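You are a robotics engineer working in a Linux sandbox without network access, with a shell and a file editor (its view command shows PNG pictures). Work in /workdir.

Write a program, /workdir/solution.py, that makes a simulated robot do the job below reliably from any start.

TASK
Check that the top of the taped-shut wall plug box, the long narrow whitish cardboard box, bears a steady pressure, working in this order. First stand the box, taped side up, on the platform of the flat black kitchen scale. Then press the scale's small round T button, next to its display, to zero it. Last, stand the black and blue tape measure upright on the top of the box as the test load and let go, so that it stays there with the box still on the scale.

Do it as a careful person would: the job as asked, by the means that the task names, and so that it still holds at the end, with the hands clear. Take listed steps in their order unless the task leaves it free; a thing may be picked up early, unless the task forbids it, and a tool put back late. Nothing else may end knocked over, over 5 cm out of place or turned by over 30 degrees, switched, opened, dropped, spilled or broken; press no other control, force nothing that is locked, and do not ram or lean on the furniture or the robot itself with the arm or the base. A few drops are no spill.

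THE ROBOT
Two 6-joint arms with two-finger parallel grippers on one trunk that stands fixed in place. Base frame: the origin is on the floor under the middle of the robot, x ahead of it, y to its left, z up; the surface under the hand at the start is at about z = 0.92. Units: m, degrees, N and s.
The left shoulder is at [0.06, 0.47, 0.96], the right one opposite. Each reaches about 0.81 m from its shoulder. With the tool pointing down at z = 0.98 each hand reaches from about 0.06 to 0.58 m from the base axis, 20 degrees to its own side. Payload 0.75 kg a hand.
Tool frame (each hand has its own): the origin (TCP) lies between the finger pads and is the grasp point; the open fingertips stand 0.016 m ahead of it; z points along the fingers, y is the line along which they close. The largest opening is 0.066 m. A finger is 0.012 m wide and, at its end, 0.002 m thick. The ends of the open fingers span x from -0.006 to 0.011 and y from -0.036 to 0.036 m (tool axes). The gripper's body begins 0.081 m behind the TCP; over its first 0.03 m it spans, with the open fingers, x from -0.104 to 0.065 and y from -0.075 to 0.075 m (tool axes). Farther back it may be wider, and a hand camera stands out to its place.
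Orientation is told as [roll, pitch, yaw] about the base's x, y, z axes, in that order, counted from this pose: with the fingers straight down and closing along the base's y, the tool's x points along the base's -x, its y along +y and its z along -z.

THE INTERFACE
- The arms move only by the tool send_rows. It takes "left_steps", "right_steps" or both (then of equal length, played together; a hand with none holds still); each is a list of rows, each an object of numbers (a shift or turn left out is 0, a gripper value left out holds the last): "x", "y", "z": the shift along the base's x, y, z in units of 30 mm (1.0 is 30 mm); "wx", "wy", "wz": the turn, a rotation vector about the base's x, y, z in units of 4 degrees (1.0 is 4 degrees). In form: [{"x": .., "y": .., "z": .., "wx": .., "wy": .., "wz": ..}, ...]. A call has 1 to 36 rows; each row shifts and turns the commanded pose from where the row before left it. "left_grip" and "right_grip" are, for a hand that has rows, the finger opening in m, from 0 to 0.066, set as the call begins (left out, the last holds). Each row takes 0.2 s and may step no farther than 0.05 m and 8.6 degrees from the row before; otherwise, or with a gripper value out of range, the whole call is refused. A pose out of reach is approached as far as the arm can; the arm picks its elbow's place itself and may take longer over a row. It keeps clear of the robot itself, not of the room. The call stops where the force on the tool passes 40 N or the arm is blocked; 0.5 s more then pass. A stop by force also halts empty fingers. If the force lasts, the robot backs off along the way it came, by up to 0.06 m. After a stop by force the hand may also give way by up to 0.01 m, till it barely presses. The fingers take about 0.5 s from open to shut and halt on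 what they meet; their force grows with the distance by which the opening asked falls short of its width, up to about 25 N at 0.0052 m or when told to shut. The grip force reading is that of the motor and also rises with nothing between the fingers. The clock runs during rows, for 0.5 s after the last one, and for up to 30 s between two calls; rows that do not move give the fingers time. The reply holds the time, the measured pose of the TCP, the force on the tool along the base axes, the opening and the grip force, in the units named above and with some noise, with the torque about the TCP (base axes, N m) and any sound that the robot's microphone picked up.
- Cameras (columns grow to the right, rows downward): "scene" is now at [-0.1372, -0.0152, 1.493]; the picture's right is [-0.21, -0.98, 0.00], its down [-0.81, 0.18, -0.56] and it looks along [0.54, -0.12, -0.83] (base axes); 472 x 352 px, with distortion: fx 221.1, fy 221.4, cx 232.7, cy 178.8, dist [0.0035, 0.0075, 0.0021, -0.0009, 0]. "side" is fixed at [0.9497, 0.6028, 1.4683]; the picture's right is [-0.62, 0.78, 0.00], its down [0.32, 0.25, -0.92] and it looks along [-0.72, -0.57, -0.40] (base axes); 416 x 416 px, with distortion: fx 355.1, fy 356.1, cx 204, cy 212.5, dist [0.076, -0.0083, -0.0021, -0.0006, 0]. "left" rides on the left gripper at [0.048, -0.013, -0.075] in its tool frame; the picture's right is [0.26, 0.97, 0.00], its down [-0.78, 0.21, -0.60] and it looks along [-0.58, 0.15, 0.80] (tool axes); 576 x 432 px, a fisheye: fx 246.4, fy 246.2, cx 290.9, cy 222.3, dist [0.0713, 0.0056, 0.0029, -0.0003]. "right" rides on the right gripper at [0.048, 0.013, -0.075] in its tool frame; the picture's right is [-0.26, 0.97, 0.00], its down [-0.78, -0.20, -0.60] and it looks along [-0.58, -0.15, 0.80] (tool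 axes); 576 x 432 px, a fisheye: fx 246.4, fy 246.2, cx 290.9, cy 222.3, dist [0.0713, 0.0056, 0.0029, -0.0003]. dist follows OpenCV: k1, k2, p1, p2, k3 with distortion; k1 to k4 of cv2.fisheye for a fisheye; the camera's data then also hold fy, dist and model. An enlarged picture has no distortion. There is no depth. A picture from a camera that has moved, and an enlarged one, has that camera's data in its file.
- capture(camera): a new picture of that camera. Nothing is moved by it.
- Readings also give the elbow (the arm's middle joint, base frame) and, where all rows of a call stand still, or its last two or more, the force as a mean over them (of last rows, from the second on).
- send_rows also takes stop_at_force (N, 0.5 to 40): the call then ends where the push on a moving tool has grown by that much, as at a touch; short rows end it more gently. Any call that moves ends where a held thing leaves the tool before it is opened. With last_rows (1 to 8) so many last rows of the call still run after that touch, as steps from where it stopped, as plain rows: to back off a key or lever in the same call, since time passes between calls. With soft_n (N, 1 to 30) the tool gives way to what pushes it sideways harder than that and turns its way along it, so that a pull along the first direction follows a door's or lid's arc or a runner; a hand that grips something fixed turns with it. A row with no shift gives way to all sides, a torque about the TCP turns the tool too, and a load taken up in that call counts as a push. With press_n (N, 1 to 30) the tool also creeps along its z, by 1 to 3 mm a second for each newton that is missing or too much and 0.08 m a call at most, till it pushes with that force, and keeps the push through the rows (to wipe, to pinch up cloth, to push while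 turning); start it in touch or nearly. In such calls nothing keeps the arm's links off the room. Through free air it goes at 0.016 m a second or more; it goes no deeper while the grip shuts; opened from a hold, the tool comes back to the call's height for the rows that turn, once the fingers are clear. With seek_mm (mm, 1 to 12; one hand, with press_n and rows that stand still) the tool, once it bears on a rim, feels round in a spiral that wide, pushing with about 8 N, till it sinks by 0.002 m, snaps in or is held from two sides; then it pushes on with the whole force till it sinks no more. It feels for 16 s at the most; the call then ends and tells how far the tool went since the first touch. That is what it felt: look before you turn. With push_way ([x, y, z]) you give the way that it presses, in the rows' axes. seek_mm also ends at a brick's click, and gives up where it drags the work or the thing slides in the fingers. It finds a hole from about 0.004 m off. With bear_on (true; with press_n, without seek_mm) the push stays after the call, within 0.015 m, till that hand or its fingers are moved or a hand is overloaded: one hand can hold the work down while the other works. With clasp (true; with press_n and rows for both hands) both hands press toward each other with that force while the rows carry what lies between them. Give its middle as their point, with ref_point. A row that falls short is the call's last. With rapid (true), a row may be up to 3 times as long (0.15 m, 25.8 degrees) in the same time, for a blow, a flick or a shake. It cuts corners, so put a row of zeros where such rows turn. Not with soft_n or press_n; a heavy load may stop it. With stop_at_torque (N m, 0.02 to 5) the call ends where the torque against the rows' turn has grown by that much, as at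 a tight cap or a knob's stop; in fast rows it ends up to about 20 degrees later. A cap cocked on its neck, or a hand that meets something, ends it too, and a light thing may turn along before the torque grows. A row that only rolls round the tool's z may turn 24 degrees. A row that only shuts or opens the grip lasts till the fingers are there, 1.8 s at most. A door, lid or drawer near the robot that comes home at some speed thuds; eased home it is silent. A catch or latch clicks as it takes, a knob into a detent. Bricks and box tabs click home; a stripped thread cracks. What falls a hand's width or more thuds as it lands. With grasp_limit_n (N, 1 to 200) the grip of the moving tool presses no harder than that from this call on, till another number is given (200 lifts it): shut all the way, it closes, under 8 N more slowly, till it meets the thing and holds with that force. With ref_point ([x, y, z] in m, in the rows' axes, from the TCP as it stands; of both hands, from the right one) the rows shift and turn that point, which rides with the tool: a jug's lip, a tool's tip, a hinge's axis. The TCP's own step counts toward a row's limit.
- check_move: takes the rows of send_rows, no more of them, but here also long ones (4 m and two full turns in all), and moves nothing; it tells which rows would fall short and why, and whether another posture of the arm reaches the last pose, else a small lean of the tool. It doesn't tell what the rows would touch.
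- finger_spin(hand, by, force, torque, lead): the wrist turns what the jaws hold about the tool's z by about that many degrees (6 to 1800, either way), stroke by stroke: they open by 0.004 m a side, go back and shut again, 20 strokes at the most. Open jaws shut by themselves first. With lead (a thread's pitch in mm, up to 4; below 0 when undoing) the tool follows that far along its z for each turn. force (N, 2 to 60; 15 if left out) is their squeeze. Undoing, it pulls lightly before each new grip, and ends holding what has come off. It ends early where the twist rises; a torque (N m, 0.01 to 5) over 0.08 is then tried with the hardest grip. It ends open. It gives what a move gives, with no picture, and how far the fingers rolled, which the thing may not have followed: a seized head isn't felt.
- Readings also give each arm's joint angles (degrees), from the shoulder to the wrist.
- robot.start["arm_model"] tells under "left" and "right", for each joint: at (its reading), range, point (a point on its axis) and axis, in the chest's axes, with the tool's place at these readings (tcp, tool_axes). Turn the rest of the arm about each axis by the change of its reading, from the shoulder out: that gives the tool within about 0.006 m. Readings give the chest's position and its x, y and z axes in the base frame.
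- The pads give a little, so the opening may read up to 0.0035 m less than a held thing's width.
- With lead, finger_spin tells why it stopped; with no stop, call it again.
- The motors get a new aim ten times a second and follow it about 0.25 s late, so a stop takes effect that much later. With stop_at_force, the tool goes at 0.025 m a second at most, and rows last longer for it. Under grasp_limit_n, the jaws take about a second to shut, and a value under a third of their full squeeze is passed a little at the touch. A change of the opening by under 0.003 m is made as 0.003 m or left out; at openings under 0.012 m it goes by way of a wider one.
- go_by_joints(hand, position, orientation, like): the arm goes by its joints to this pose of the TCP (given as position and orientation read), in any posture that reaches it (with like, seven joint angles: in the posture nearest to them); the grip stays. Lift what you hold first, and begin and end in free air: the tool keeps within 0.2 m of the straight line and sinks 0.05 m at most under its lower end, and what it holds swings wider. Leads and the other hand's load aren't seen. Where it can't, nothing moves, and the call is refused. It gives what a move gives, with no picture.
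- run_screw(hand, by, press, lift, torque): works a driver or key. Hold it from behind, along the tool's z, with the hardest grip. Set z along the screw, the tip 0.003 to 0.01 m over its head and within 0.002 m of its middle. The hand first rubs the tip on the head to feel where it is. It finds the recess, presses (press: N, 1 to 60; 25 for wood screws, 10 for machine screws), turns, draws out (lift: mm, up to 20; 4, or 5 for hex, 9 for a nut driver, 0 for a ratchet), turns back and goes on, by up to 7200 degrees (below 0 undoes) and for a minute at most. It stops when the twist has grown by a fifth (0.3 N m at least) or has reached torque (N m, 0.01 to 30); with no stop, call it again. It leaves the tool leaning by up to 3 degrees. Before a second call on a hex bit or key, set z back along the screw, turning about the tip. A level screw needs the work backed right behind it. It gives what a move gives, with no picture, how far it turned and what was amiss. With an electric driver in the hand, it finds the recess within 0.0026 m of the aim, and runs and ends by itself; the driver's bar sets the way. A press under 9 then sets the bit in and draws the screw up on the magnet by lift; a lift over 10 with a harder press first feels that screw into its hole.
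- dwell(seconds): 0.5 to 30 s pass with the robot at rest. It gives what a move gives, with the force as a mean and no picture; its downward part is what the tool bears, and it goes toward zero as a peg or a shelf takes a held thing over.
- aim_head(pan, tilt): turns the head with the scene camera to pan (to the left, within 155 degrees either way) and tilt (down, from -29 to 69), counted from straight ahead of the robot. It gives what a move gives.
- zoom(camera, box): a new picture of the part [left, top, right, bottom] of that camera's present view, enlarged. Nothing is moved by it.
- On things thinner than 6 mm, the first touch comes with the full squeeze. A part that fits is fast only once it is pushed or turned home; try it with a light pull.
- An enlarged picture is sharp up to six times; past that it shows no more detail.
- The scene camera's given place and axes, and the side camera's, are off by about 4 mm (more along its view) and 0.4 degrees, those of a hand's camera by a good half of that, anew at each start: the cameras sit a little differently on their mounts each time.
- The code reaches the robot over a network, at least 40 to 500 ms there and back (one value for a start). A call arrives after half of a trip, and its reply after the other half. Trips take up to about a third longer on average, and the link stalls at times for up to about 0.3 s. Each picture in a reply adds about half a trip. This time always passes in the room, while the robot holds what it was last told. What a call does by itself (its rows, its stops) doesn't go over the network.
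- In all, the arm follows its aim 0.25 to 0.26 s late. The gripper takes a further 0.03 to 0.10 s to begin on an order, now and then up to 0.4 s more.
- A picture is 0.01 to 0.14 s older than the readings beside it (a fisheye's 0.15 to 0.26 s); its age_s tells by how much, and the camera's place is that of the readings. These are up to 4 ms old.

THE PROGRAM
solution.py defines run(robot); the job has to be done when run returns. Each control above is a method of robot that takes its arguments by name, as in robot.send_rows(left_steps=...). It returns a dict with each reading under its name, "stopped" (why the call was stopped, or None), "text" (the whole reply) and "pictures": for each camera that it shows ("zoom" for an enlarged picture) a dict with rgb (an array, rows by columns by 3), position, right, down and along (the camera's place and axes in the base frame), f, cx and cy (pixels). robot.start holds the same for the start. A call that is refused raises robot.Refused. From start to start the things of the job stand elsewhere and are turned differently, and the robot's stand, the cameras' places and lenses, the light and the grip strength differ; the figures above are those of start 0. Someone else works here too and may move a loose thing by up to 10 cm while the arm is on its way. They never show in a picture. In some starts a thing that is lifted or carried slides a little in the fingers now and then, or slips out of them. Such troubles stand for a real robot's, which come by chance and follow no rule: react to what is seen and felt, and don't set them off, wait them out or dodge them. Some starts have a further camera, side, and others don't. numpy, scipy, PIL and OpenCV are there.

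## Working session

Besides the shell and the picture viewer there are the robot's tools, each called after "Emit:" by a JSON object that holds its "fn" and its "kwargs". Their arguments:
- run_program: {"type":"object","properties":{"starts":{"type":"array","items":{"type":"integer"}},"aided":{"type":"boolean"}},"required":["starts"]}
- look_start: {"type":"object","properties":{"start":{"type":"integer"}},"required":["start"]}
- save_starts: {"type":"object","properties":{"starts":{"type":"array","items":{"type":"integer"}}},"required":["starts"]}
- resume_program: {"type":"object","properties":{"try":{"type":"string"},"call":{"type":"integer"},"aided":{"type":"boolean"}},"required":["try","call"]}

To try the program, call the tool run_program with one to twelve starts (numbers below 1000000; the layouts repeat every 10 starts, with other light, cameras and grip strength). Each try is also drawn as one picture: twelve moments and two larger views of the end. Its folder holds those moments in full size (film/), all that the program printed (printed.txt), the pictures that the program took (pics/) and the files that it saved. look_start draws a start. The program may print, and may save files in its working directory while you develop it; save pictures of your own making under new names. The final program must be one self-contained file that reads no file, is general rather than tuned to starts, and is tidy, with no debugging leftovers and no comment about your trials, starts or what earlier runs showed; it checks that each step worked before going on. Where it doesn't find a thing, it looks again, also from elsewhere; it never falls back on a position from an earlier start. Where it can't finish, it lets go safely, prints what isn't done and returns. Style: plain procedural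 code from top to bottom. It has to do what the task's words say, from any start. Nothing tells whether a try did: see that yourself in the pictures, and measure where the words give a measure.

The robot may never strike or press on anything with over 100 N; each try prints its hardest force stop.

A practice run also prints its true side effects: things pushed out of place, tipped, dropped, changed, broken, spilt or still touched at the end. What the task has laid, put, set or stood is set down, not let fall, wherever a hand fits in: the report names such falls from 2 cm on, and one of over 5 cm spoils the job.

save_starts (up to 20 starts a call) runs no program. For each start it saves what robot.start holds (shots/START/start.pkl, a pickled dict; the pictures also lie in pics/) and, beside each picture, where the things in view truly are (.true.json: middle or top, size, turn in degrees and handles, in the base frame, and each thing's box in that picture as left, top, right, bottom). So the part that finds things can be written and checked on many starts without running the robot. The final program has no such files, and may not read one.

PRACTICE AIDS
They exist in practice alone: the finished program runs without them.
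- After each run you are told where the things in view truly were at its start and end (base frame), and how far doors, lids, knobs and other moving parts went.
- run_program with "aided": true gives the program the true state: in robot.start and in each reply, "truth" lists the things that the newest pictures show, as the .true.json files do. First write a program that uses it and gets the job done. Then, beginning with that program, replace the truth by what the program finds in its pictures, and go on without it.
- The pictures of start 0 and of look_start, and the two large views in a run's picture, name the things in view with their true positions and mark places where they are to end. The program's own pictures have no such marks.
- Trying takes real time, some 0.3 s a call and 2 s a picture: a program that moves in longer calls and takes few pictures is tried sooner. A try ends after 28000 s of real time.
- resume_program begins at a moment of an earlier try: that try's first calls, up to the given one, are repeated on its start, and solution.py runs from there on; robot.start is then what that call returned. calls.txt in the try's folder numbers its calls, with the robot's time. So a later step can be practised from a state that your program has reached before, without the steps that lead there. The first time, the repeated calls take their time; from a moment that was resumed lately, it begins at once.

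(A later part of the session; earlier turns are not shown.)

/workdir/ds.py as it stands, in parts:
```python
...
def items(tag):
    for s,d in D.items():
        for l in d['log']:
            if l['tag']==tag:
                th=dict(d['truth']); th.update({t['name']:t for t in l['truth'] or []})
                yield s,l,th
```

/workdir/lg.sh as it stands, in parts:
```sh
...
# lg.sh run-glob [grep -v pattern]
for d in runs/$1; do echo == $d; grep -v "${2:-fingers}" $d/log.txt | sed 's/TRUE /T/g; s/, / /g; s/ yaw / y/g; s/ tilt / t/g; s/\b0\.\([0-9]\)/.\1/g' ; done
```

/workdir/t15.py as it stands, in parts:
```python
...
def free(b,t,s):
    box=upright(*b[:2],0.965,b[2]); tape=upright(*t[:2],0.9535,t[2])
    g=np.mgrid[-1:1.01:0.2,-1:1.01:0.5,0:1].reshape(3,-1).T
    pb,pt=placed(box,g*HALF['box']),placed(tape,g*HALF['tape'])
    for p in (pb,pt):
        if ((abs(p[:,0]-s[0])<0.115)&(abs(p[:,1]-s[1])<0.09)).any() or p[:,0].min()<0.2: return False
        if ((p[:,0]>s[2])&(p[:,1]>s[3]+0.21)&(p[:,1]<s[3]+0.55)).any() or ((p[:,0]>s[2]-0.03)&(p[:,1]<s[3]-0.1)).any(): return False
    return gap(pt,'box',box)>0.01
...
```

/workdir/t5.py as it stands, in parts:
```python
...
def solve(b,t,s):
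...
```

Emit:
{"fn": "run_program", "kwargs": {"starts": [60,61,62,63,64,65,66,67,68,69,71,76], "aided": true}}

```text
start 60: the program ran to its end; ended at 202 s after 134 calls; force stops 1, the hardest at 40 N; side effects: none; picture: runs/014_start60/film.png
truly, at the start (base frame, m): wall plug box middle [0.335, 0.104, 0.965], turned 167.0 degrees; kitchen scale pan top [0.548, -0.1, 0.938], turned -90.0 degrees; kitchen scale tare button middle [0.444, -0.155, 0.939], slid to -0.0 (shut 0.0, open 0.002); tape measure middle [0.3, -0.288, 0.953], turned 4.0 degrees; left batten screw middle [0.576, 0.39, 0.975], slid to 0.0 (shut 0.0, open 0.022); kitchen scale middle [0.53, -0.1, 0.929], turned -90.0 degrees; screw batten middle [0.58, 0.28, 0.942], turned -88.0 degrees; driver bit middle [0.715, 0.51, 1.134], turned to 0.0 degrees (shut 0.0, open 360.0); dented board middle [0.59, -0.42, 0.929], turned -89.0 degrees
truly, at the end (base frame, m): wall plug box middle [0.539, -0.09, 0.983], turned 121.0 degrees; kitchen scale pan top [0.548, -0.1, 0.938], turned -90.0 degrees; kitchen scale tare button middle [0.444, -0.155, 0.939], slid to -0.0 (shut 0.0, open 0.002); tape measure middle [0.543, -0.084, 1.061], turned 41.0 degrees; sanding block middle [0.55, -0.67, 0.936], turned -5.0 degrees; left batten screw middle [0.576, 0.39, 0.975], slid to 0.0 (shut 0.0, open 0.022); dented board middle [0.59, -0.42, 0.929], turned -89.0 degrees
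truly, parts that move: kitchen scale tare button slides from 0 (shut) to 2 (open) mm: -0 at the start, -0 to 2 on the way, -0 at the end; left batten screw slides from 0 (shut) to 22 (open) mm: 0 at the start, 0 to 0 on the way, 0 at the end; driver bit turns from 0 (shut) to 360 (open) degrees: 0 at the start, 0 to 0 on the way, 0 at the end; right batten screw slides from 0 (shut) to 22 (open) mm: 0 at the start, 0 to 0 on the way, 0 at the end; middle batten screw slides from 0 (shut) to 22 (open) mm: 22 at the start, 22 to 22 on the way, 22 at the end
Done: the tape measure stands on the box on the zeroed scale.

start 61: the program ran to its end; ended at 245 s after 158 calls; force stops 0; side effects: none; picture: runs/014_start61/film.png
truly, at the start (base frame, m): wall plug box middle [0.379, 0.318, 0.965], turned -15.0 degrees; kitchen scale pan top [0.548, 0.0, 0.938], turned -90.0 degrees; kitchen scale tare button middle [0.444, -0.055, 0.939], slid to -0.0 (shut 0.0, open 0.002); tape measure middle [0.419, -0.259, 0.953], turned 104.0 degrees; kitchen scale middle [0.53, 0.0, 0.929], turned -90.0 degrees; right batten screw middle [0.584, 0.27, 0.975], slid to 0.0 (shut 0.0, open 0.022); screw batten middle [0.58, 0.38, 0.942], turned -88.0 degrees
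truly, at the end (base frame, m): wall plug box middle [0.543, 0.007, 0.983], turned -48.0 degrees; kitchen scale pan top [0.548, 0.0, 0.938], turned -90.0 degrees; kitchen scale tare button middle [0.444, -0.055, 0.939], slid to -0.0 (shut 0.0, open 0.002); tape measure middle [0.539, 0.008, 1.061], turned 49.0 degrees; sanding block middle [0.55, -0.57, 0.936], turned -5.0 degrees; screw batten middle [0.58, 0.38, 0.942], turned -88.0 degrees; microwave power dial middle [0.577, -0.84, 1.114], turned to 180.0 degrees (shut 0.0, open 180.0)
truly, parts that move: kitchen scale tare button slides from 0 (shut) to 2 (open) mm: -0 at the start, -0 to 2 on the way, -0 at the end; right batten screw slides from 0 (shut) to 22 (open) mm: 0 at the start, 0 to 0 on the way, 0 at the end; left batten screw slides from 0 (shut) to 22 (open) mm: 0 at the start, 0 to 0 on the way, 0 at the end; middle batten screw slides from 0 (shut) to 22 (open) mm: 22 at the start, 22 to 22 on the way, 22 at the end; driver bit turns from 0 (shut) to 360 (open) degrees: 0 at the start, 0 to 0 on the way, 0 at the end; microwave power dial turns from 0 (shut) to 180 (open) degrees: 180 at the start, 180 to 180 on the way, 180 at the end
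Done: the tape measure stands on the box on the zeroed scale.

start 62: the program ran to its end; ended at 269 s after 166 calls; force stops 0; side effects: none; picture: runs/014_start62/film.png
truly, at the start (base frame, m): wall plug box middle [0.324, 0.254, 0.965], turned 26.0 degrees; kitchen scale pan top [0.548, 0.0, 0.938], turned -90.0 degrees; kitchen scale tare button middle [0.444, -0.055, 0.939], slid to -0.0 (shut 0.0, open 0.002); tape measure middle [0.352, -0.126, 0.953], turned 39.0 degrees; kitchen scale middle [0.53, 0.0, 0.929], turned -90.0 degrees; right batten screw middle [0.584, 0.27, 0.975], slid to 0.0 (shut 0.0, open 0.022)
truly, at the end (base frame, m): wall plug box middle [0.537, 0.007, 0.983], turned -53.0 degrees; kitchen scale pan top [0.548, 0.0, 0.938], turned -90.0 degrees; kitchen scale tare button middle [0.444, -0.055, 0.939], slid to -0.0 (shut 0.0, open 0.002); tape measure middle [0.536, 0.008, 1.061], turned 28.0 degrees; sanding block middle [0.55, -0.57, 0.936], turned -5.0 degrees; screw batten middle [0.58, 0.38, 0.942], turned -88.0 degrees; microwave power dial middle [0.577, -0.84, 1.114], turned to 180.0 degrees (shut 0.0, open 180.0)
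truly, parts that move: kitchen scale tare button slides from 0 (shut) to 2 (open) mm: -0 at the start, -0 to 2 on the way, -0 at the end; right batten screw slides from 0 (shut) to 22 (open) mm: 0 at the start, 0 to 0 on the way, 0 at the end; left batten screw slides from 0 (shut) to 22 (open) mm: 0 at the start, 0 to 0 on the way, 0 at the end; middle batten screw slides from 0 (shut) to 22 (open) mm: 22 at the start, 22 to 22 on the way, 22 at the end; microwave power dial turns from 0 (shut) to 180 (open) degrees: 180 at the start, 180 to 180 on the way, 180 at the end
Done: the tape measure stands on the box on the zeroed scale.

start 63: the program ran to its end; ended at 235 s after 150 calls; force stops 0; side effects: none; picture: runs/014_start63/film.png
truly, at the start (base frame, m): wall plug box middle [0.449, 0.148, 0.965], turned -6.0 degrees; kitchen scale pan top [0.548, 0.0, 0.938], turned -90.0 degrees; kitchen scale tare button middle [0.444, -0.055, 0.939], slid to -0.0 (shut 0.0, open 0.002); tape measure middle [0.325, -0.235, 0.953], turned -38.0 degrees; kitchen scale middle [0.53, 0.0, 0.929], turned -90.0 degrees; right batten screw middle [0.584, 0.27, 0.975], slid to 0.0 (shut 0.0, open 0.022)
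truly, at the end (base frame, m): wall plug box middle [0.542, 0.007, 0.983], turned -51.0 degrees; kitchen scale pan top [0.548, 0.0, 0.938], turned -90.0 degrees; kitchen scale tare button middle [0.444, -0.055, 0.939], slid to -0.0 (shut 0.0, open 0.002); tape measure middle [0.543, 0.006, 1.061], turned 40.0 degrees; left batten screw middle [0.576, 0.49, 0.975], slid to 0.0 (shut 0.0, open 0.022); sanding block middle [0.55, -0.57, 0.936], turned -5.0 degrees; screw batten middle [0.58, 0.38, 0.942], turned -88.0 degrees; microwave power dial middle [0.576, -0.841, 1.114], turned to 180.0 degrees (shut 0.0, open 180.0)
truly, parts that move: kitchen scale tare button slides from 0 (shut) to 2 (open) mm: -0 at the start, -0 to 2 on the way, -0 at the end; right batten screw slides from 0 (shut) to 22 (open) mm: 0 at the start, 0 to 0 on the way, 0 at the end; microwave power dial turns from 0 (shut) to 180 (open) degrees: 180 at the start, 180 to 180 on the way, 180 at the end; middle batten screw slides from 0 (shut) to 22 (open) mm: 22 at the start, 22 to 22 on the way, 22 at the end; left batten screw slides from 0 (shut) to 22 (open) mm: 0 at the start, 0 to 0 on the way, 0 at the end
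Done: the tape measure stands on the box on the zeroed scale.

start 64: the program ran to its end; ended at 345 s after 242 calls; force stops 0; side effects: none; picture: runs/014_start64/film.png
truly, at the start (base frame, m): wall plug box middle [0.301, 0.195, 0.965], turned -56.0 degrees; kitchen scale pan top [0.548, 0.0, 0.938], turned -90.0 degrees; kitchen scale tare button middle [0.444, -0.055, 0.939], slid to -0.0 (shut 0.0, open 0.002); tape measure middle [0.307, -0.214, 0.953], turned 178.0 degrees; kitchen scale middle [0.53, 0.0, 0.929], turned -90.0 degrees; right batten screw middle [0.584, 0.27, 0.975], slid to 0.0 (shut 0.0, open 0.022); dented board middle [0.59, -0.32, 0.929], turned -89.0 degrees
truly, at the end (base frame, m): wall plug box middle [0.535, 0.01, 0.983], turned -50.0 degrees; kitchen scale pan top [0.548, 0.0, 0.938], turned -90.0 degrees; kitchen scale tare button middle [0.444, -0.055, 0.939], slid to -0.0 (shut 0.0, open 0.002); tape measure middle [0.54, 0.014, 1.061], turned -139.0 degrees; sanding block middle [0.55, -0.57, 0.936], turned -5.0 degrees; screw batten middle [0.58, 0.38, 0.942], turned -88.0 degrees; microwave power dial middle [0.576, -0.841, 1.114], turned to 180.0 degrees (shut 0.0, open 180.0)
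truly, parts that move: kitchen scale tare button slides from 0 (shut) to 2 (open) mm: -0 at the start, -0 to 2 on the way, -0 at the end; right batten screw slides from 0 (shut) to 22 (open) mm: 0 at the start, 0 to 0 on the way, 0 at the end; left batten screw slides from 0 (shut) to 22 (open) mm: 0 at the start, 0 to 0 on the way, 0 at the end; microwave power dial turns from 0 (shut) to 180 (open) degrees: 180 at the start, 180 to 180 on the way, 180 at the end; middle batten screw slides from 0 (shut) to 22 (open) mm: 22 at the start, 22 to 22 on the way, 22 at the end
Done: the tape measure stands on the box on the zeroed scale.

start 65: the program ran to its end; ended at 307 s after 191 calls; force stops 0; side effects: none; picture: runs/014_start65/film.png
truly, at the start (base frame, m): wall plug box middle [0.295, 0.211, 0.965], turned -118.0 degrees; kitchen scale pan top [0.548, 0.1, 0.938], turned -90.0 degrees; kitchen scale tare button middle [0.444, 0.045, 0.939], slid to -0.0 (shut 0.0, open 0.002); tape measure middle [0.332, -0.11, 0.953], turned 178.0 degrees; sanding block middle [0.55, -0.47, 0.936], turned -5.0 degrees; kitchen scale middle [0.53, 0.1, 0.929], turned -90.0 degrees; right batten screw middle [0.584, 0.37, 0.975], slid to 0.0 (shut 0.0, open 0.022); decorator sponge middle [0.65, -0.55, 0.94]; dented board middle [0.59, -0.22, 0.929], turned -89.0 degrees
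truly, at the end (base frame, m): wall plug box middle [0.533, 0.103, 0.983], turned -49.0 degrees; kitchen scale pan top [0.548, 0.1, 0.938], turned -90.0 degrees; kitchen scale tare button middle [0.444, 0.045, 0.939], slid to -0.0 (shut 0.0, open 0.002); tape measure middle [0.532, 0.102, 1.061], turned 131.0 degrees; sanding block middle [0.55, -0.47, 0.936], turned -5.0 degrees; microwave power dial middle [0.577, -0.74, 1.114], turned to 180.0 degrees (shut 0.0, open 180.0); middle batten screw middle [0.58, 0.48, 0.953], slid to 0.022 (shut 0.0, open 0.022); screw batten middle [0.58, 0.48, 0.942], turned -88.0 degrees; right batten screw middle [0.584, 0.37, 0.975], slid to 0.0 (shut 0.0, open 0.022); microwave timer dial middle [0.577, -0.74, 1.017], turned to -0.0 degrees (shut 0.0, open 300.0)
truly, parts that move: kitchen scale tare button slides from 0 (shut) to 2 (open) mm: -0 at the start, -0 to 2 on the way, -0 at the end; right batten screw slides from 0 (shut) to 22 (open) mm: 0 at the start, 0 to 0 on the way, 0 at the end; left batten screw slides from 0 (shut) to 22 (open) mm: 0 at the start, 0 to 0 on the way, 0 at the end; middle batten screw slides from 0 (shut) to 22 (open) mm: 22 at the start, 22 to 22 on the way, 22 at the end; microwave power dial turns from 0 (shut) to 180 (open) degrees: 180 at the start, 180 to 180 on the way, 180 at the end; microwave timer dial turns from 0 (shut) to 300 (open) degrees: -0 at the start, -0 to -0 on the way, -0 at the end
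Done: the tape measure stands on the box on the zeroed scale.

start 66: the program ran to its end; ended at 260 s after 195 calls; force stops 0; side effects: none; picture: runs/014_start66/film.png
truly, at the start (base frame, m): wall plug box middle [0.496, 0.339, 0.965], turned -96.0 degrees; kitchen scale pan top [0.598, 0.05, 0.938], turned -90.0 degrees; kitchen scale tare button middle [0.494, -0.005, 0.939], slid to -0.0 (shut 0.0, open 0.002); tape measure middle [0.415, -0.211, 0.953], turned -7.0 degrees; sanding block middle [0.6, -0.52, 0.936], turned -5.0 degrees; kitchen scale middle [0.58, 0.05, 0.929], turned -90.0 degrees; right batten screw middle [0.634, 0.32, 0.975], slid to 0.0 (shut 0.0, open 0.022)
truly, at the end (base frame, m): wall plug box middle [0.589, 0.055, 0.983], turned -49.0 degrees; kitchen scale pan top [0.598, 0.05, 0.938], turned -90.0 degrees; kitchen scale tare button middle [0.494, -0.005, 0.939], slid to -0.0 (shut 0.0, open 0.002); tape measure middle [0.593, 0.058, 1.061], turned -38.0 degrees; sanding block middle [0.6, -0.52, 0.936], turned -5.0 degrees; screw batten middle [0.63, 0.43, 0.942], turned -88.0 degrees
truly, parts that move: kitchen scale tare button slides from 0 (shut) to 2 (open) mm: -0 at the start, -0 to 2 on the way, -0 at the end; right batten screw slides from 0 (shut) to 22 (open) mm: 0 at the start, 0 to 0 on the way, 0 at the end; microwave power dial turns from 0 (shut) to 180 (open) degrees: 180 at the start, 180 to 180 on the way, 180 at the end; left batten screw slides from 0 (shut) to 22 (open) mm: 0 at the start, 0 to 0 on the way, 0 at the end; middle batten screw slides from 0 (shut) to 22 (open) mm: 22 at the start, 22 to 22 on the way, 22 at the end; driver bit turns from 0 (shut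) to 360 (open) degrees: 0 at the start, 0 to 0 on the way, 0 at the end; cordless screwdriver trigger slides from 0 (shut) to 8 (open) mm: -0 at the start, -0 to -0 on the way, -0 at the end; driver direction switch turns from -10 (shut) to 10 (open) degrees: -10 at the start, -10 to -10 on the way, -10 at the end
Done: the tape measure stands on the box on the zeroed scale.

start 67: the program ran to its end; ended at 346 s after 192 calls; force stops 0; side effects: none; picture: runs/014_start67/film.png
truly, at the start (base frame, m): wall plug box middle [0.333, 0.248, 0.965], turned 109.0 degrees; kitchen scale pan top [0.548, 0.0, 0.938], turned -90.0 degrees; kitchen scale tare button middle [0.444, -0.055, 0.939], slid to -0.0 (shut 0.0, open 0.002); tape measure middle [0.434, -0.291, 0.953], turned -55.0 degrees; kitchen scale middle [0.53, 0.0, 0.929], turned -90.0 degrees; right batten screw middle [0.584, 0.27, 0.975], slid to 0.0 (shut 0.0, open 0.022); dented board middle [0.59, -0.32, 0.929], turned -89.0 degrees
truly, at the end (base frame, m): wall plug box middle [0.539, 0.004, 0.983], turned 128.0 degrees; kitchen scale pan top [0.548, 0.0, 0.938], turned -90.0 degrees; kitchen scale tare button middle [0.444, -0.055, 0.939], slid to -0.0 (shut 0.0, open 0.002); tape measure middle [0.533, 0.009, 1.061], turned 38.0 degrees; sanding block middle [0.55, -0.57, 0.936], turned -5.0 degrees; middle batten screw middle [0.58, 0.38, 0.953], slid to 0.022 (shut 0.0, open 0.022); screw batten middle [0.58, 0.38, 0.942], turned -88.0 degrees; microwave power dial middle [0.576, -0.841, 1.114], turned to 180.0 degrees (shut 0.0, open 180.0); dented board middle [0.59, -0.32, 0.929], turned -89.0 degrees
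truly, parts that move: kitchen scale tare button slides from 0 (shut) to 2 (open) mm: -0 at the start, -0 to 2 on the way, -0 at the end; right batten screw slides from 0 (shut) to 22 (open) mm: 0 at the start, 0 to 0 on the way, 0 at the end; microwave power dial turns from 0 (shut) to 180 (open) degrees: 180 at the start, 180 to 180 on the way, 180 at the end; middle batten screw slides from 0 (shut) to 22 (open) mm: 22 at the start, 22 to 22 on the way, 22 at the end; left batten screw slides from 0 (shut) to 22 (open) mm: 0 at the start, 0 to 0 on the way, 0 at the end
Done: the tape measure stands on the box on the zeroed scale.

start 68: the program ran to its end; ended at 286 s after 176 calls; force stops 0; side effects: none; picture: runs/014_start68/film.png
truly, at the start (base frame, m): wall plug box middle [0.377, 0.143, 0.965], turned -178.0 degrees; kitchen scale pan top [0.548, -0.1, 0.938], turned -90.0 degrees; kitchen scale tare button middle [0.444, -0.155, 0.939], slid to -0.0 (shut 0.0, open 0.002); tape measure middle [0.439, -0.293, 0.953], turned -122.0 degrees; kitchen scale middle [0.53, -0.1, 0.929], turned -90.0 degrees; right batten screw middle [0.584, 0.17, 0.975], slid to 0.0 (shut 0.0, open 0.022); screw batten middle [0.58, 0.28, 0.942], turned -88.0 degrees; dented board middle [0.59, -0.42, 0.929], turned -89.0 degrees
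truly, at the end (base frame, m): wall plug box middle [0.535, -0.095, 0.983], turned 130.0 degrees; kitchen scale pan top [0.548, -0.1, 0.938], turned -90.0 degrees; kitchen scale tare button middle [0.444, -0.155, 0.939], slid to -0.0 (shut 0.0, open 0.002); tape measure middle [0.538, -0.092, 1.061], turned -150.0 degrees; left batten screw middle [0.576, 0.39, 0.975], slid to 0.0 (shut 0.0, open 0.022); sanding block middle [0.55, -0.67, 0.936], turned -5.0 degrees; dented board middle [0.59, -0.42, 0.929], turned -89.0 degrees; driver bit middle [0.715, 0.51, 1.134], turned to 0.0 degrees (shut 0.0, open 360.0)
truly, parts that move: kitchen scale tare button slides from 0 (shut) to 2 (open) mm: -0 at the start, -0 to 2 on the way, -0 at the end; right batten screw slides from 0 (shut) to 22 (open) mm: 0 at the start, 0 to 0 on the way, 0 at the end; driver bit turns from 0 (shut) to 360 (open) degrees: 0 at the start, 0 to 0 on the way, 0 at the end; left batten screw slides from 0 (shut) to 22 (open) mm: 0 at the start, 0 to 0 on the way, 0 at the end; middle batten screw slides from 0 (shut) to 22 (open) mm: 22 at the start, 22 to 22 on the way, 22 at the end
Done: the tape measure stands on the box on the zeroed scale.

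start 69: the program ran to its end; ended at 198 s after 149 calls; force stops 0; side effects: none; picture: runs/014_start69/film.png
truly, at the start (base frame, m): wall plug box middle [0.303, 0.226, 0.965], turned -109.0 degrees; kitchen scale pan top [0.548, 0.0, 0.938], turned -90.0 degrees; kitchen scale tare button middle [0.444, -0.055, 0.939], slid to -0.0 (shut 0.0, open 0.002); tape measure middle [0.358, -0.282, 0.953], turned -40.0 degrees; kitchen scale middle [0.53, 0.0, 0.929], turned -90.0 degrees; right batten screw middle [0.584, 0.27, 0.975], slid to 0.0 (shut 0.0, open 0.022)
truly, at the end (base frame, m): wall plug box middle [0.536, 0.007, 0.983], turned -50.0 degrees; kitchen scale pan top [0.548, 0.0, 0.938], turned -90.0 degrees; kitchen scale tare button middle [0.444, -0.055, 0.939], slid to -0.0 (shut 0.0, open 0.002); tape measure middle [0.538, 0.01, 1.061], turned 38.0 degrees; sanding block middle [0.55, -0.57, 0.936], turned -5.0 degrees; screw batten middle [0.58, 0.38, 0.942], turned -88.0 degrees; microwave power dial middle [0.576, -0.841, 1.114], turned to 180.0 degrees (shut 0.0, open 180.0)
truly, parts that move: kitchen scale tare button slides from 0 (shut) to 2 (open) mm: -0 at the start, -0 to 2 on the way, -0 at the end; right batten screw slides from 0 (shut) to 22 (open) mm: 0 at the start, 0 to 0 on the way, 0 at the end; left batten screw slides from 0 (shut) to 22 (open) mm: 0 at the start, 0 to 0 on the way, 0 at the end; microwave power dial turns from 0 (shut) to 180 (open) degrees: 180 at the start, 180 to 180 on the way, 180 at the end
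Done: the tape measure stands on the box on the zeroed scale.

start 71: the program ran to its end; ended at 239 s after 137 calls; force stops 0; side effects: none; picture: runs/014_start71/film.png
truly, at the start (base frame, m): wall plug box middle [0.379, 0.318, 0.965], turned -15.0 degrees; kitchen scale pan top [0.548, 0.0, 0.938], turned -90.0 degrees; kitchen scale tare button middle [0.444, -0.055, 0.939], slid to -0.0 (shut 0.0, open 0.002); tape measure middle [0.419, -0.259, 0.953], turned 104.0 degrees; right batten screw middle [0.584, 0.27, 0.975], slid to 0.0 (shut 0.0, open 0.022); kitchen scale middle [0.53, 0.0, 0.929], turned -90.0 degrees; screw batten middle [0.58, 0.38, 0.942], turned -88.0 degrees
truly, at the end (base frame, m): wall plug box middle [0.537, 0.008, 0.983], turned -49.0 degrees; kitchen scale pan top [0.548, 0.0, 0.938], turned -90.0 degrees; kitchen scale tare button middle [0.444, -0.055, 0.939], slid to -0.0 (shut 0.0, open 0.002); tape measure middle [0.537, 0.005, 1.061], turned 50.0 degrees; sanding block middle [0.55, -0.57, 0.936], turned -5.0 degrees; screw batten middle [0.58, 0.38, 0.942], turned -88.0 degrees
truly, parts that move: kitchen scale tare button slides from 0 (shut) to 2 (open) mm: -0 at the start, -0 to 2 on the way, -0 at the end; right batten screw slides from 0 (shut) to 22 (open) mm: 0 at the start, 0 to 0 on the way, 0 at the end; microwave power dial turns from 0 (shut) to 180 (open) degrees: 180 at the start, 180 to 180 on the way, 180 at the end; left batten screw slides from 0 (shut) to 22 (open) mm: 0 at the start, 0 to 0 on the way, 0 at the end; middle batten screw slides from 0 (shut) to 22 (open) mm: 22 at the start, 22 to 22 on the way, 22 at the end
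Done: the tape measure stands on the box on the zeroed scale.

start 76: the program ran to its end; ended at 333 s after 185 calls; force stops 0; side effects: none; picture: runs/014_start76/film.png
truly, at the start (base frame, m): wall plug box middle [0.496, 0.339, 0.965], turned -96.0 degrees; kitchen scale pan top [0.598, 0.05, 0.938], turned -90.0 degrees; kitchen scale tare button middle [0.494, -0.005, 0.939], slid to -0.0 (shut 0.0, open 0.002); tape measure middle [0.415, -0.211, 0.953], turned -7.0 degrees; sanding block middle [0.6, -0.52, 0.936], turned -5.0 degrees; kitchen scale middle [0.58, 0.05, 0.929], turned -90.0 degrees
truly, at the end (base frame, m): wall plug box middle [0.591, 0.057, 0.983], turned -49.0 degrees; kitchen scale pan top [0.598, 0.05, 0.938], turned -90.0 degrees; kitchen scale tare button middle [0.494, -0.005, 0.939], slid to -0.0 (shut 0.0, open 0.002); tape measure middle [0.594, 0.06, 1.061], turned -38.0 degrees; sanding block middle [0.6, -0.52, 0.936], turned -5.0 degrees; screw batten middle [0.63, 0.43, 0.942], turned -88.0 degrees
truly, parts that move: kitchen scale tare button slides from 0 (shut) to 2 (open) mm: -0 at the start, -0 to 2 on the way, -0 at the end; left batten screw slides from 0 (shut) to 22 (open) mm: 0 at the start, 0 to 0 on the way, 0 at the end; middle batten screw slides from 0 (shut) to 22 (open) mm: 22 at the start, 22 to 22 on the way, 22 at the end; driver bit turns from 0 (shut) to 360 (open) degrees: 0 at the start, 0 to 0 on the way, 0 at the end; cordless screwdriver trigger slides from 0 (shut) to 8 (open) mm: -0 at the start, -0 to -0 on the way, -0 at the end; driver direction switch turns from -10 (shut) to 10 (open) degrees: -10 at the start, -10 to -10 on the way, -10 at the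 end; right batten screw slides from 0 (shut) to 22 (open) mm: 0 at the start, 0 to 0 on the way, 0 at the end; microwave power dial turns from 0 (shut) to 180 (open) degrees: 180 at the start, 180 to 180 on the way, 180 at the end
Done: the tape measure stands on the box on the zeroed scale.
```

```bash
cd /workdir && python3 odd.py '014_*'
```

```text
== 014_start60 |zBl|lP|zTr|l scale=0.94 box=0.91 tape=0.96 fing=0.77 hbox=0.93 held=0.78 hscale=0.84 htape=0.92
    55 STOP stopped in row 1 (left hand): the force on the tool passed its li
== 014_start61 |zBl|zBl|lP|zTr|l scale=0.99 box=0.07 tape=0.96 fing=0.77 hbox=0.13 held=0.93 hscale=0.93 htape=0.89
    17 hand sees box <[.3789 .3152 .9711] [.1 1.3 163.2]> .1266 T[.386 .374 .965] yaw -18.0 tilt 0 z [.92 1.01]
    23 box <[.5178 .0354 .9763] [.0 -.1 128.0]> .06667
    23 box <[.5372 .025 .9814] [-.2 -6.3 117.9]> .075
== 014_start62 |zBl|zBl|lP|zTr|l scale=0.99 box=0.05 tape=0.96 fing=0.72 hbox=0.96 held=0.94 hscale=0.59 htape=0.79
    31 STOP stopped in row 33 (left hand): the held thing left the tool; the 
    31 carried <[.3525 .1944 1.0541] [-174.5 39.8 137.8]> .0343 T[.365 .184 .965] yaw -46.0 tilt 0 z [.92 1.01]
    37 box <[.5433 -.0367 .9851] [-.0 .1 -52.1]> .05
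    37 box <[.5407 -.0275 .9879] [-1.1 2.4 -59.5]> .06667
    113 hand sees scale <[.53 .0021 .937] [-1.3 .5 2.4]> .5946 Tbutton [.444 -.055 .939] now -.0
    135 hand sees tape <[.3536 -.1239 .9565] [.4 .7 43.8]> .786 T[.352 -.126 .953] yaw 39.0 tilt 1 z [.92 .987]
== 014_start63 |zBl|lP|zTr|l scale=0.97 box=0.78 tape=0.95 fing=0.78 hbox=0.69 held=0.83 hscale=0.99 htape=0.81
    17 hand sees box <[.4679 .1489 .9649] [2.6 -.3 175.8]> .6944 T[.449 .148 .965] yaw -6.0 tilt 0 z [.92 1.01]
== 014_start64 |zBl|lBl|lBl|lP|zTr|l scale=0.98 box=0.06 tape=0.98 fing=0.77 hbox=0.81 held=0.88 hscale=0.89 htape=0.91
    35 STOP stopped in row 5 (left hand): the held thing left the tool; the c
    35 carried <[.3927 .1651 1.0298] [-177.9 41.5 131.6]> .0158 T[.394 .156 .975] yaw -49.0 tilt 6 z [.92 1.03]
    41 box <[.5692 .0195 .9923] [.1 .1 134.2]> .05833
    41 box <[.5603 .0211 .9987] [3.0 -.0 136.0]> .05833
    42 box <[.4053 .1542 .9679] [-.4 1.2 134.9]> .6333
    79 STOP stopped in row 4 (left hand): the held thing left the tool; the c
    79 carried <[.4556 .0997 1.0788] [-177.7 41.9 131.2]> .0125 T[.449 .124 .978] yaw -50.0 tilt 8 z [.92 1.036]
    85 box <[.5498 .0589 .9818] [-.1 .2 135.5]> .2833
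    85 box <[.5466 .063 .9813] [.8 3.2 132.9]> .3
    86 box <[.4816 .1372 .9755] [-.1 1.2 135.0]> .7167
    113 held <[.4951 .1383 1.0142] [3.2 7.5 136.2]> [.98] T[.486 .139 1.019] yaw -43.0 tilt 9 z [.96 1.079]
    116 held <[.3821 .1626 1.0236] [1.2 8.1 130.6]> [.88] T[.375 .164 1.028] yaw -49.0 tilt 10 z [.966 1.089]
    120 held <[.4227 .1334 1.0167] [2.2 7.5 131.3]> [.91] T[.415 .135 1.021] yaw -49.0 tilt 9 z [.96 1.081]
    123 held <[.4545 .1006 1.0179] [2.9 7.6 131.1]> [.94] T[.447 .102 1.022] yaw -49.0 tilt 9 z [.962 1.083]
== 014_start65 |zBl|lP|zTr|zTl|l scale=0.86 box=0.88 tape=0.97 fing=0.79 hbox=0.90 held=0.83 hscale=0.92 htape=0.94
== 014_start66 |zBl|lP|zTr|zTl|l scale=0.94 box=0.80 tape=0.96 fing=0.77 hbox=0.87 held=0.80 hscale=1.00 htape=0.82
== 014_start67 |zBl|zBl|lP|zTr|l scale=1.00 box=0.04 tape=0.96 fing=0.74 hbox=0.96 held=0.94 hscale=0.91 htape=0.91
    37 STOP stopped in row 8 (left hand): the held thing left the tool; the c
    37 carried <[.3504 .2155 1.049] [-178.5 43.2 125.4]> .0133 T[.346 .222 .965] yaw 115.0 tilt 0 z [.92 1.01]
    43 box <[.5397 .0174 .9801] [-.0 -.1 126.0]> .04167
    43 box <[.5361 .0363 .9728] [.4 -4.5 132.2]> .075
    70 held <[.3849 .1734 1.011] [-1.7 -9.4 127.1]> [1.0] T[.381 .167 1.009] yaw 127.0 tilt 9 z [.948 1.069]
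    73 held <[.4148 .1473 1.026] [-.7 -9.7 127.8]> [1.0] T[.41 .14 1.024] yaw 128.0 tilt 10 z [.963 1.086]
    76 held <[.4456 .1129 1.0265] [-.7 -9.7 127.1]> [.99] T[.44 .106 1.026] yaw 128.0 tilt 10 z [.964 1.087]
    79 held <[.4789 .0809 1.0279] [-1.0 -9.5 127.4]> [.94] T[.473 .074 1.027] yaw 128.0 tilt 10 z [.966 1.089]
    82 held <[.5124 .0499 1.0268] [-.6 -9.5 127.4]> [.94] T[.506 .044 1.027] yaw 128.0 tilt 10 z [.965 1.088]
    85 held <[.5446 .0175 1.0269] [-.4 -9.4 127.1]> [.99] T[.536 .011 1.028] yaw 128.0 tilt 10 z [.967 1.09]
    89 held <[.5422 .0174 1.0007] [-.7 -10.2 127.3]> [.96] T[.534 .011 1.003] yaw 128.0 tilt 11 z [.94 1.066]
== 014_start68 |zBl|zBl|lP|zTr|l scale=0.95 box=0.09 tape=0.99 fing=0.73 hbox=0.79 held=0.76 hscale=0.81 htape=0.98
    34 STOP stopped in row 6 (left hand): the held thing left the tool; the c
    40 box <[.5461 -.1158 .9859] [-.1 .1 -53.0]> .09167
    40 box <[.5429 -.1167 .9883] [-.8 1.7 -51.1]> .1083
== 014_start69 |zBl|lP|zTr|l scale=0.96 box=0.91 tape=0.97 fing=0.78 hbox=1.00 held=0.89 hscale=0.85 htape=0.76
    116 hand sees tape <[.3541 -.2988 .9533] [-3.9 .2 -38.6]> .756 T[.358 -.282 .953] yaw -40.0 tilt 1 z [.92 .987]
    119 hand sees tape <[.3559 -.2976 .9546] [-3.4 .1 -37.3]> .7918 T[.358 -.282 .953] yaw -40.0 tilt 1 z [.92 .987]
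== 014_start71 |zBl|lP|zTr|l scale=0.99 box=0.89 tape=0.96 fing=0.76 hbox=0.81 held=0.86 hscale=0.89 htape=0.79
    104 hand sees tape <[.4108 -.2603 .9483] [-2.3 .7 103.2]> .7921 T[.419 -.259 .953] yaw 104.0 tilt 1 z [.92 .987]
== 014_start76 |zBl|lP|zTr|zTl|l scale=0.81 box=0.82 tape=0.95 fing=0.75 hbox=0.82 held=0.81 hscale=0.95 htape=0.78
    153 hand sees tape <[.3342 .0092 .9502] [1.6 -.4 -4.5]> .7775 T[.329 -.001 .953] yaw -1.0 tilt 1 z [.92 .987]
```

```bash
cd /workdir && for s in 62 64 67 68; do echo == $s; grep -E "grip|STOP|carried|held|left T" runs/014_start$s/log.txt | sed 's/, / /g' | cut -c1-200 | head -$([ $s = 64 ] && echo 22 || echo 8); done; cat tr.py | head -30
```

```text
== 62
[27 49.2] grip 0.0587 14.4 <[-0.0317 -0.0 0.0215] [-177.5 40.1 -178.1]> TRUE [0.325 0.253 0.965] yaw 26.0 tilt 0 z [0.92 1.01]
[29 52.1] carried <[0.2946 0.2375 1.0272] [-177.3 39.7 -152.6]> 0.0587 TRUE [0.324 0.25 1.003] yaw 23.0 tilt 5 z [0.949 1.057]
[30 52.1] held <[0.3204 0.2501 1.0041] [-0.4 5.0 23.6]> [0.98] TRUE [0.324 0.25 1.003] yaw 23.0 tilt 5 z [0.949 1.057]
[31 60.5] STOP stopped in row 33 (left hand): the held thing left the tool; the commanded pose is now the measured one
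[31 60.5] carried <[0.3525 0.1944 1.0541] [-174.5 39.8 137.8]> 0.0343 TRUE [0.365 0.184 0.965] yaw -46.0 tilt 0 z [0.92 1.01]
[34 69.1] left TRUE [0.365 0.184 0.965] yaw -46.0 tilt 0 z [0.92 1.01]
[58 103.5] grip 0.0587 15 <[0.0323 -0.0 0.0213] [-178.0 39.5 1.1]> TRUE [0.364 0.183 0.965] yaw -46.0 tilt 0 z [0.92 1.01]
[60 106.2] carried <[0.34 0.2079 1.0223] [-177.9 39.1 134.6]> 0.0587 TRUE [0.362 0.183 0.999] yaw -49.0 tilt 6 z [0.944 1.055]
== 64
[27 44.4] grip 0.0587 15.2 <[0.0318 -0.0 0.0215] [-177.7 40.7 1.8]> TRUE [0.301 0.195 0.965] yaw -56.0 tilt 0 z [0.92 1.01]
[29 47.1] carried <[0.2819 0.2281 1.0137] [-177.7 40.5 126.2]> 0.0587 TRUE [0.3 0.194 1.006] yaw -56.0 tilt 1 z [0.958 1.054]
[30 47.1] held <[0.3071 0.1929 1.002] [-2.3 1.2 124.2]> [0.89] TRUE [0.3 0.194 1.006] yaw -56.0 tilt 1 z [0.959 1.054]
[32 51.3] carried <[0.3606 0.2003 1.0259] [-177.7 40.9 132.0]> 0.0587 TRUE [0.382 0.169 1.018] yaw -50.0 tilt 2 z [0.97 1.067]
[33 51.3] held <[0.3899 0.1689 1.014] [-1.3 1.4 130.0]> [0.96] TRUE [0.382 0.17 1.018] yaw -50.0 tilt 2 z [0.97 1.066]
[35 56.0] STOP stopped in row 5 (left hand): the held thing left the tool; the commanded pose is now the measured one
[35 56.0] carried <[0.3927 0.1651 1.0298] [-177.9 41.5 131.6]> 0.0158 TRUE [0.394 0.156 0.975] yaw -49.0 tilt 6 z [0.92 1.03]
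[38 64.6] left TRUE [0.394 0.156 0.975] yaw -49.0 tilt 6 z [0.92 1.03]
[65 100.4] grip 0.0587 15.9 <[0.0326 -0.0 0.022] [-177.6 41.5 1.7]> TRUE [0.393 0.156 0.975] yaw -49.0 tilt 6 z [0.92 1.03]
[67 103.9] carried <[0.3705 0.1852 1.0222] [-177.1 41.4 132.5]> 0.0587 TRUE [0.39 0.156 0.978] yaw -50.0 tilt 5 z [0.924 1.033]
[68 103.9] held <[0.3971 0.1555 0.9743] [-0.9 5.3 130.3]> [1.0] TRUE [0.39 0.156 0.978] yaw -50.0 tilt 5 z [0.924 1.033]
[69 106.6] carried <[0.3627 0.193 1.0642] [-177.6 41.6 131.6]> 0.0587 TRUE [0.381 0.163 1.021] yaw -50.0 tilt 6 z [0.966 1.075]
[70 106.6] held <[0.389 0.1624 1.0166] [-1.2 5.1 130.0]> [0.97] TRUE [0.381 0.163 1.021] yaw -50.0 tilt 6 z [0.966 1.075]
[73 110.8] carried <[0.3948 0.1641 1.0648] [-177.8 41.9 131.2]> 0.0587 TRUE [0.413 0.134 1.021] yaw -51.0 tilt 6 z [0.966 1.076]
[74 110.8] held <[0.421 0.1331 1.0166] [-0.9 5.4 129.7]> [1.0] TRUE [0.413 0.134 1.021] yaw -51.0 tilt 6 z [0.966 1.075]
[76 114.0] carried <[0.428 0.1319 1.0621] [-177.6 41.4 131.5]> 0.0587 TRUE [0.441 0.108 1.013] yaw -51.0 tilt 6 z [0.958 1.067]
[77 114.0] held <[0.4507 0.1076 1.0069] [0.0 -5.0 128.8]> [0.99] TRUE [0.441 0.108 1.013] yaw -51.0 tilt 6 z [0.958 1.067]
[79 118.1] STOP stopped in row 4 (left hand): the held thing left the tool; the commanded pose is now the measured one
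[79 118.1] carried <[0.4556 0.0997 1.0788] [-177.7 41.9 131.2]> 0.0125 TRUE [0.449 0.124 0.978] yaw -50.0 tilt 8 z [0.92 1.036]
[82 127.8] left TRUE [0.472 0.138 0.977] yaw -50.0 tilt 7 z [0.92 1.033]
[110 162.9] grip 0.0589 15.4 <[0.0321 0.0 0.0213] [-169.8 46.0 7.2]> TRUE [0.485 0.141 0.976] yaw -46.0 tilt 7 z [0.92 1.033]
[112 165.9] carried <[0.457 0.168 1.0222] [-170.1 45.5 142.3]> 0.0587 TRUE [0.486 0.139 1.019] yaw -43.0 tilt 9 z [0.959 1.079]
== 67
[33 65.9] grip 0.0589 17.2 <[0.031 0.0 0.0216] [-176.4 41.9 2.3]> TRUE [0.331 0.247 0.965] yaw 110.0 tilt 0 z [0.92 1.01]
[35 69.1] carried <[0.3238 0.2757 1.0324] [-176.3 41.7 111.6]> 0.0589 TRUE [0.331 0.247 1.004] yaw 108.0 tilt 0 z [0.959 1.049]
[36 69.1] held <[0.3355 0.2531 1.0071] [-1.8 -0.6 108.2]> [1.0] TRUE [0.332 0.246 1.004] yaw 108.0 tilt 0 z [0.959 1.05]
[37 73.4] STOP stopped in row 8 (left hand): the held thing left the tool; the commanded pose is now the measured one
[37 73.4] carried <[0.3504 0.2155 1.049] [-178.5 43.2 125.4]> 0.0133 TRUE [0.346 0.222 0.965] yaw 115.0 tilt 0 z [0.92 1.01]
[40 83.1] left TRUE [0.346 0.222 0.965] yaw 115.0 tilt 0 z [0.92 1.01]
[64 124.5] grip 0.0589 16.7 <[0.0316 0.0 0.0227] [-176.6 41.6 2.1]> TRUE [0.344 0.219 0.965] yaw 116.0 tilt 0 z [0.92 1.01]
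[66 127.7] carried <[0.3327 0.2497 1.0316] [-176.3 41.4 117.2]> 0.0589 TRUE [0.345 0.218 1.004] yaw 114.0 tilt 1 z [0.958 1.05]
== 68
[30 51.9] grip 0.0589 15.8 <[-0.032 0.0 0.0198] [-179.8 56.5 -179.7]> TRUE [0.377 0.142 0.965] yaw -178.0 tilt 0 z [0.92 1.01]
[32 54.6] carried <[0.3478 0.1221 1.0238] [178.7 56.0 -178.8]> 0.0589 TRUE [0.375 0.141 0.997] yaw -175.0 tilt 1 z [0.951 1.043]
[33 54.6] held <[0.3743 0.1466 0.9953] [0.2 -0.9 5.1]> [0.75 0.76 0.65 0.13] TRUE [0.375 0.141 0.997] yaw -175.0 tilt 1 z [0.951 1.044]
[34 58.9] STOP stopped in row 6 (left hand): the held thing left the tool; the commanded pose is now the measured one
[34 58.9] carried <[0.3485 0.113 1.0359] [-178.7 56.6 177.9]> 0.0308 TRUE [0.374 0.139 0.965] yaw -174.0 tilt 0 z [0.92 1.01]
[37 70.2] left TRUE [0.374 0.139 0.965] yaw -174.0 tilt 0 z [0.92 1.01]
[64 109.1] grip 0.0585 16.3 <[-0.0315 -0.0 0.0218] [-174.3 56.2 -175.3]> TRUE [0.374 0.138 0.965] yaw -174.0 tilt 0 z [0.92 1.01]
[66 112.0] carried <[0.3392 0.116 1.0276] [-176.1 55.9 -170.1]> 0.0585 TRUE [0.373 0.137 0.999] yaw -170.0 tilt 1 z [0.953 1.045]
import pickle,sys
L=pickle.load(open(f'/workdir/runs/{sys.argv[1]}/calls.pkl','rb')); a,b=int(sys.argv[2]),int(sys.argv[3]); h=sys.argv[4] if len(sys.argv)>4 else 'left'; nm=sys.argv[5] if len(sys.argv)>5 else 'wall plug box'
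for l in L[a-1:b]:
    r=l[3]; t=[t for t in r.get('truth') or [] if t['name']==nm]
    if 'time' in r: print(l[0],l[1][:5],r['time'],r[h+'_position'],r[h+'_orientation'],r[h+'_grip_width'],r[h+'_grasp_force'],r[h+'_wrist_torque'],t and (t[0]['centre'],t[0]['yaw'],t[0]['tilt']),r['stopped'] or '',[x for x in r['text'].splitlines() if 'sound' in x or 'hear' in x])
```

View /workdir/runs/014_start64/film.png

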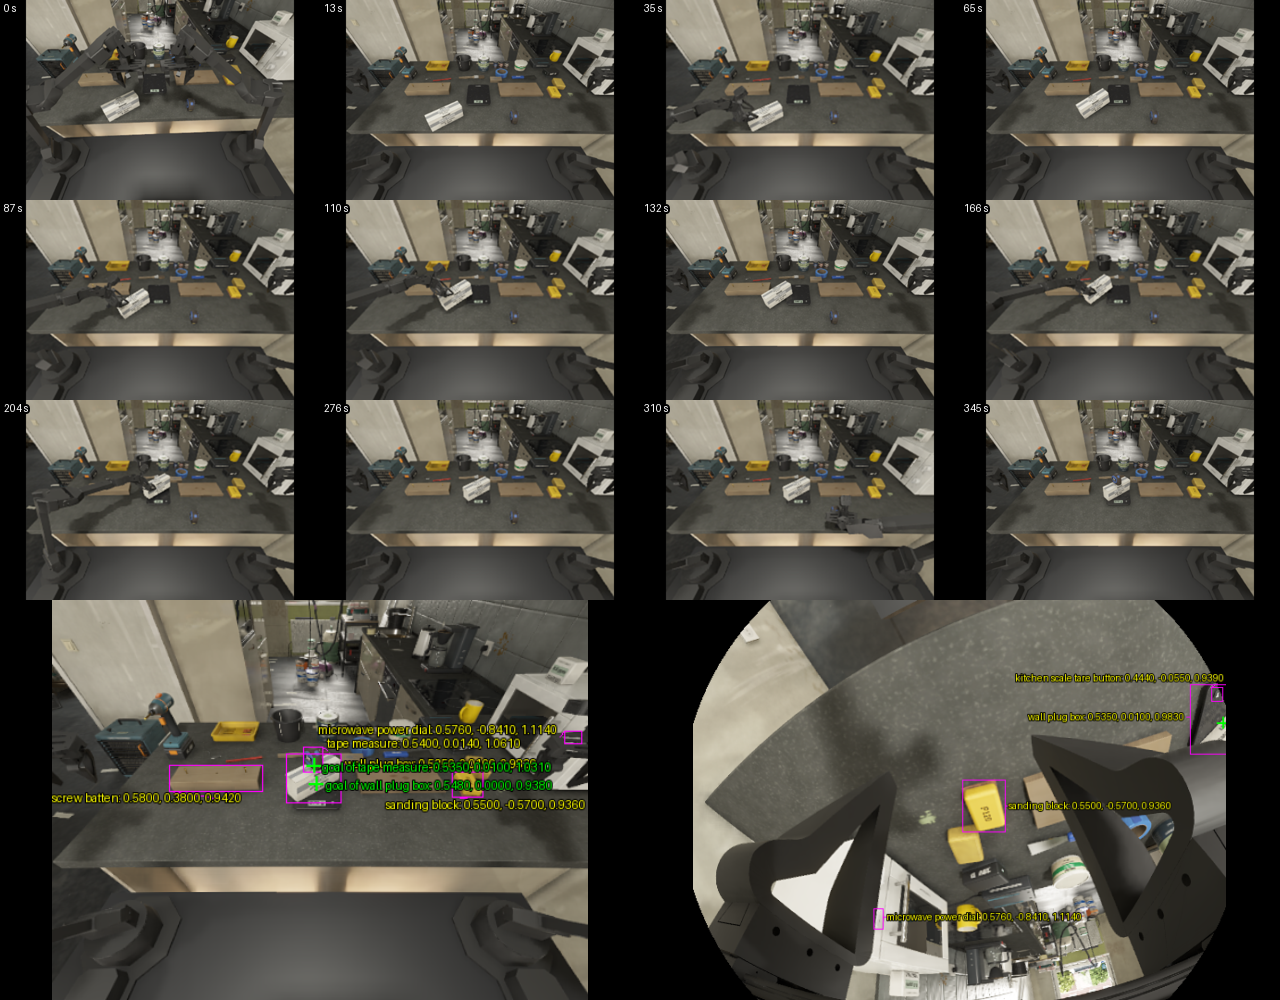

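```bash
cd /workdir && cat > t16.py <<'EOF'
from t15 import *
def job2(seed):
    r=np.random.default_rng(seed)
    for _ in range(500):
        s=(r.choice([0.48,0.53,0.53,0.58,0.58,0.63]),r.choice([-0.15,-0.1,-0.05,0,0.05,0.1,0.15]))
        b=(r.uniform(0.28,0.5),r.uniform(0.08,0.36),r.uniform(-180,180)); t=(r.uniform(0.28,0.46),r.uniform(-0.32,-0.09),r.uniform(-180,180))
        if free(b,t,s+s): break
    return s,np.round(b,2).tolist(),np.round(t,2).tolist(),solve(b,t,s)
if __name__=='__main__':
    with Pool(2) as P: R=P.map(job2,range(int(sys.argv[1])))
    C=collections.defaultdict(lambda:[0,0,0])
    bad=[]
    for s,b,t,o in R:
        c=C[(float(s[0]),float(s[1]))]; c[0]+=1
        if 'NONE' in o[-1] or 'to [0.3' in o[-1]: c[1 if o[-1][0]=='B' else 2]+=1; bad.append((s,b,t,o))
    for x in sorted({k[0] for k in C}): print(x,' '.join(f"{k[1]}:{v[0]}/B{v[1]}/T{v[2]}" for k,v in sorted(C.items()) if k[0]==x))
    for s,b,t,o in bad:
        if s[0]<0.6 and abs(s[1])<0.12: print(float(s[0]),float(s[1]),b,t,' | '.join(x[:24] for x in o))
EOF
time python3 t16.py 600
```

```text
0.48 -0.15:2/B0/T0 -0.1:3/B0/T0 -0.05:3/B0/T0 0.0:9/B0/T0 0.05:7/B0/T0 0.1:4/B0/T0 0.15:2/B0/T0
0.53 -0.15:28/B0/T2 -0.1:26/B0/T0 -0.05:26/B0/T0 0.0:33/B0/T0 0.05:23/B0/T0 0.1:20/B0/T0 0.15:29/B0/T0
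0.58 -0.15:42/B0/T0 -0.1:36/B0/T0 -0.05:35/B0/T0 0.0:34/B0/T0 0.05:33/B0/T0 0.1:29/B0/T0 0.15:36/B0/T0
0.63 -0.15:14/B0/T0 -0.1:15/B15/T0 -0.05:22/B22/T0 0.0:28/B0/T28 0.05:26/B0/T26 0.1:18/B0/T0 0.15:17/B0/T0
real	6m14.811s
user	11m55.769s
sys	0m0.191s
```

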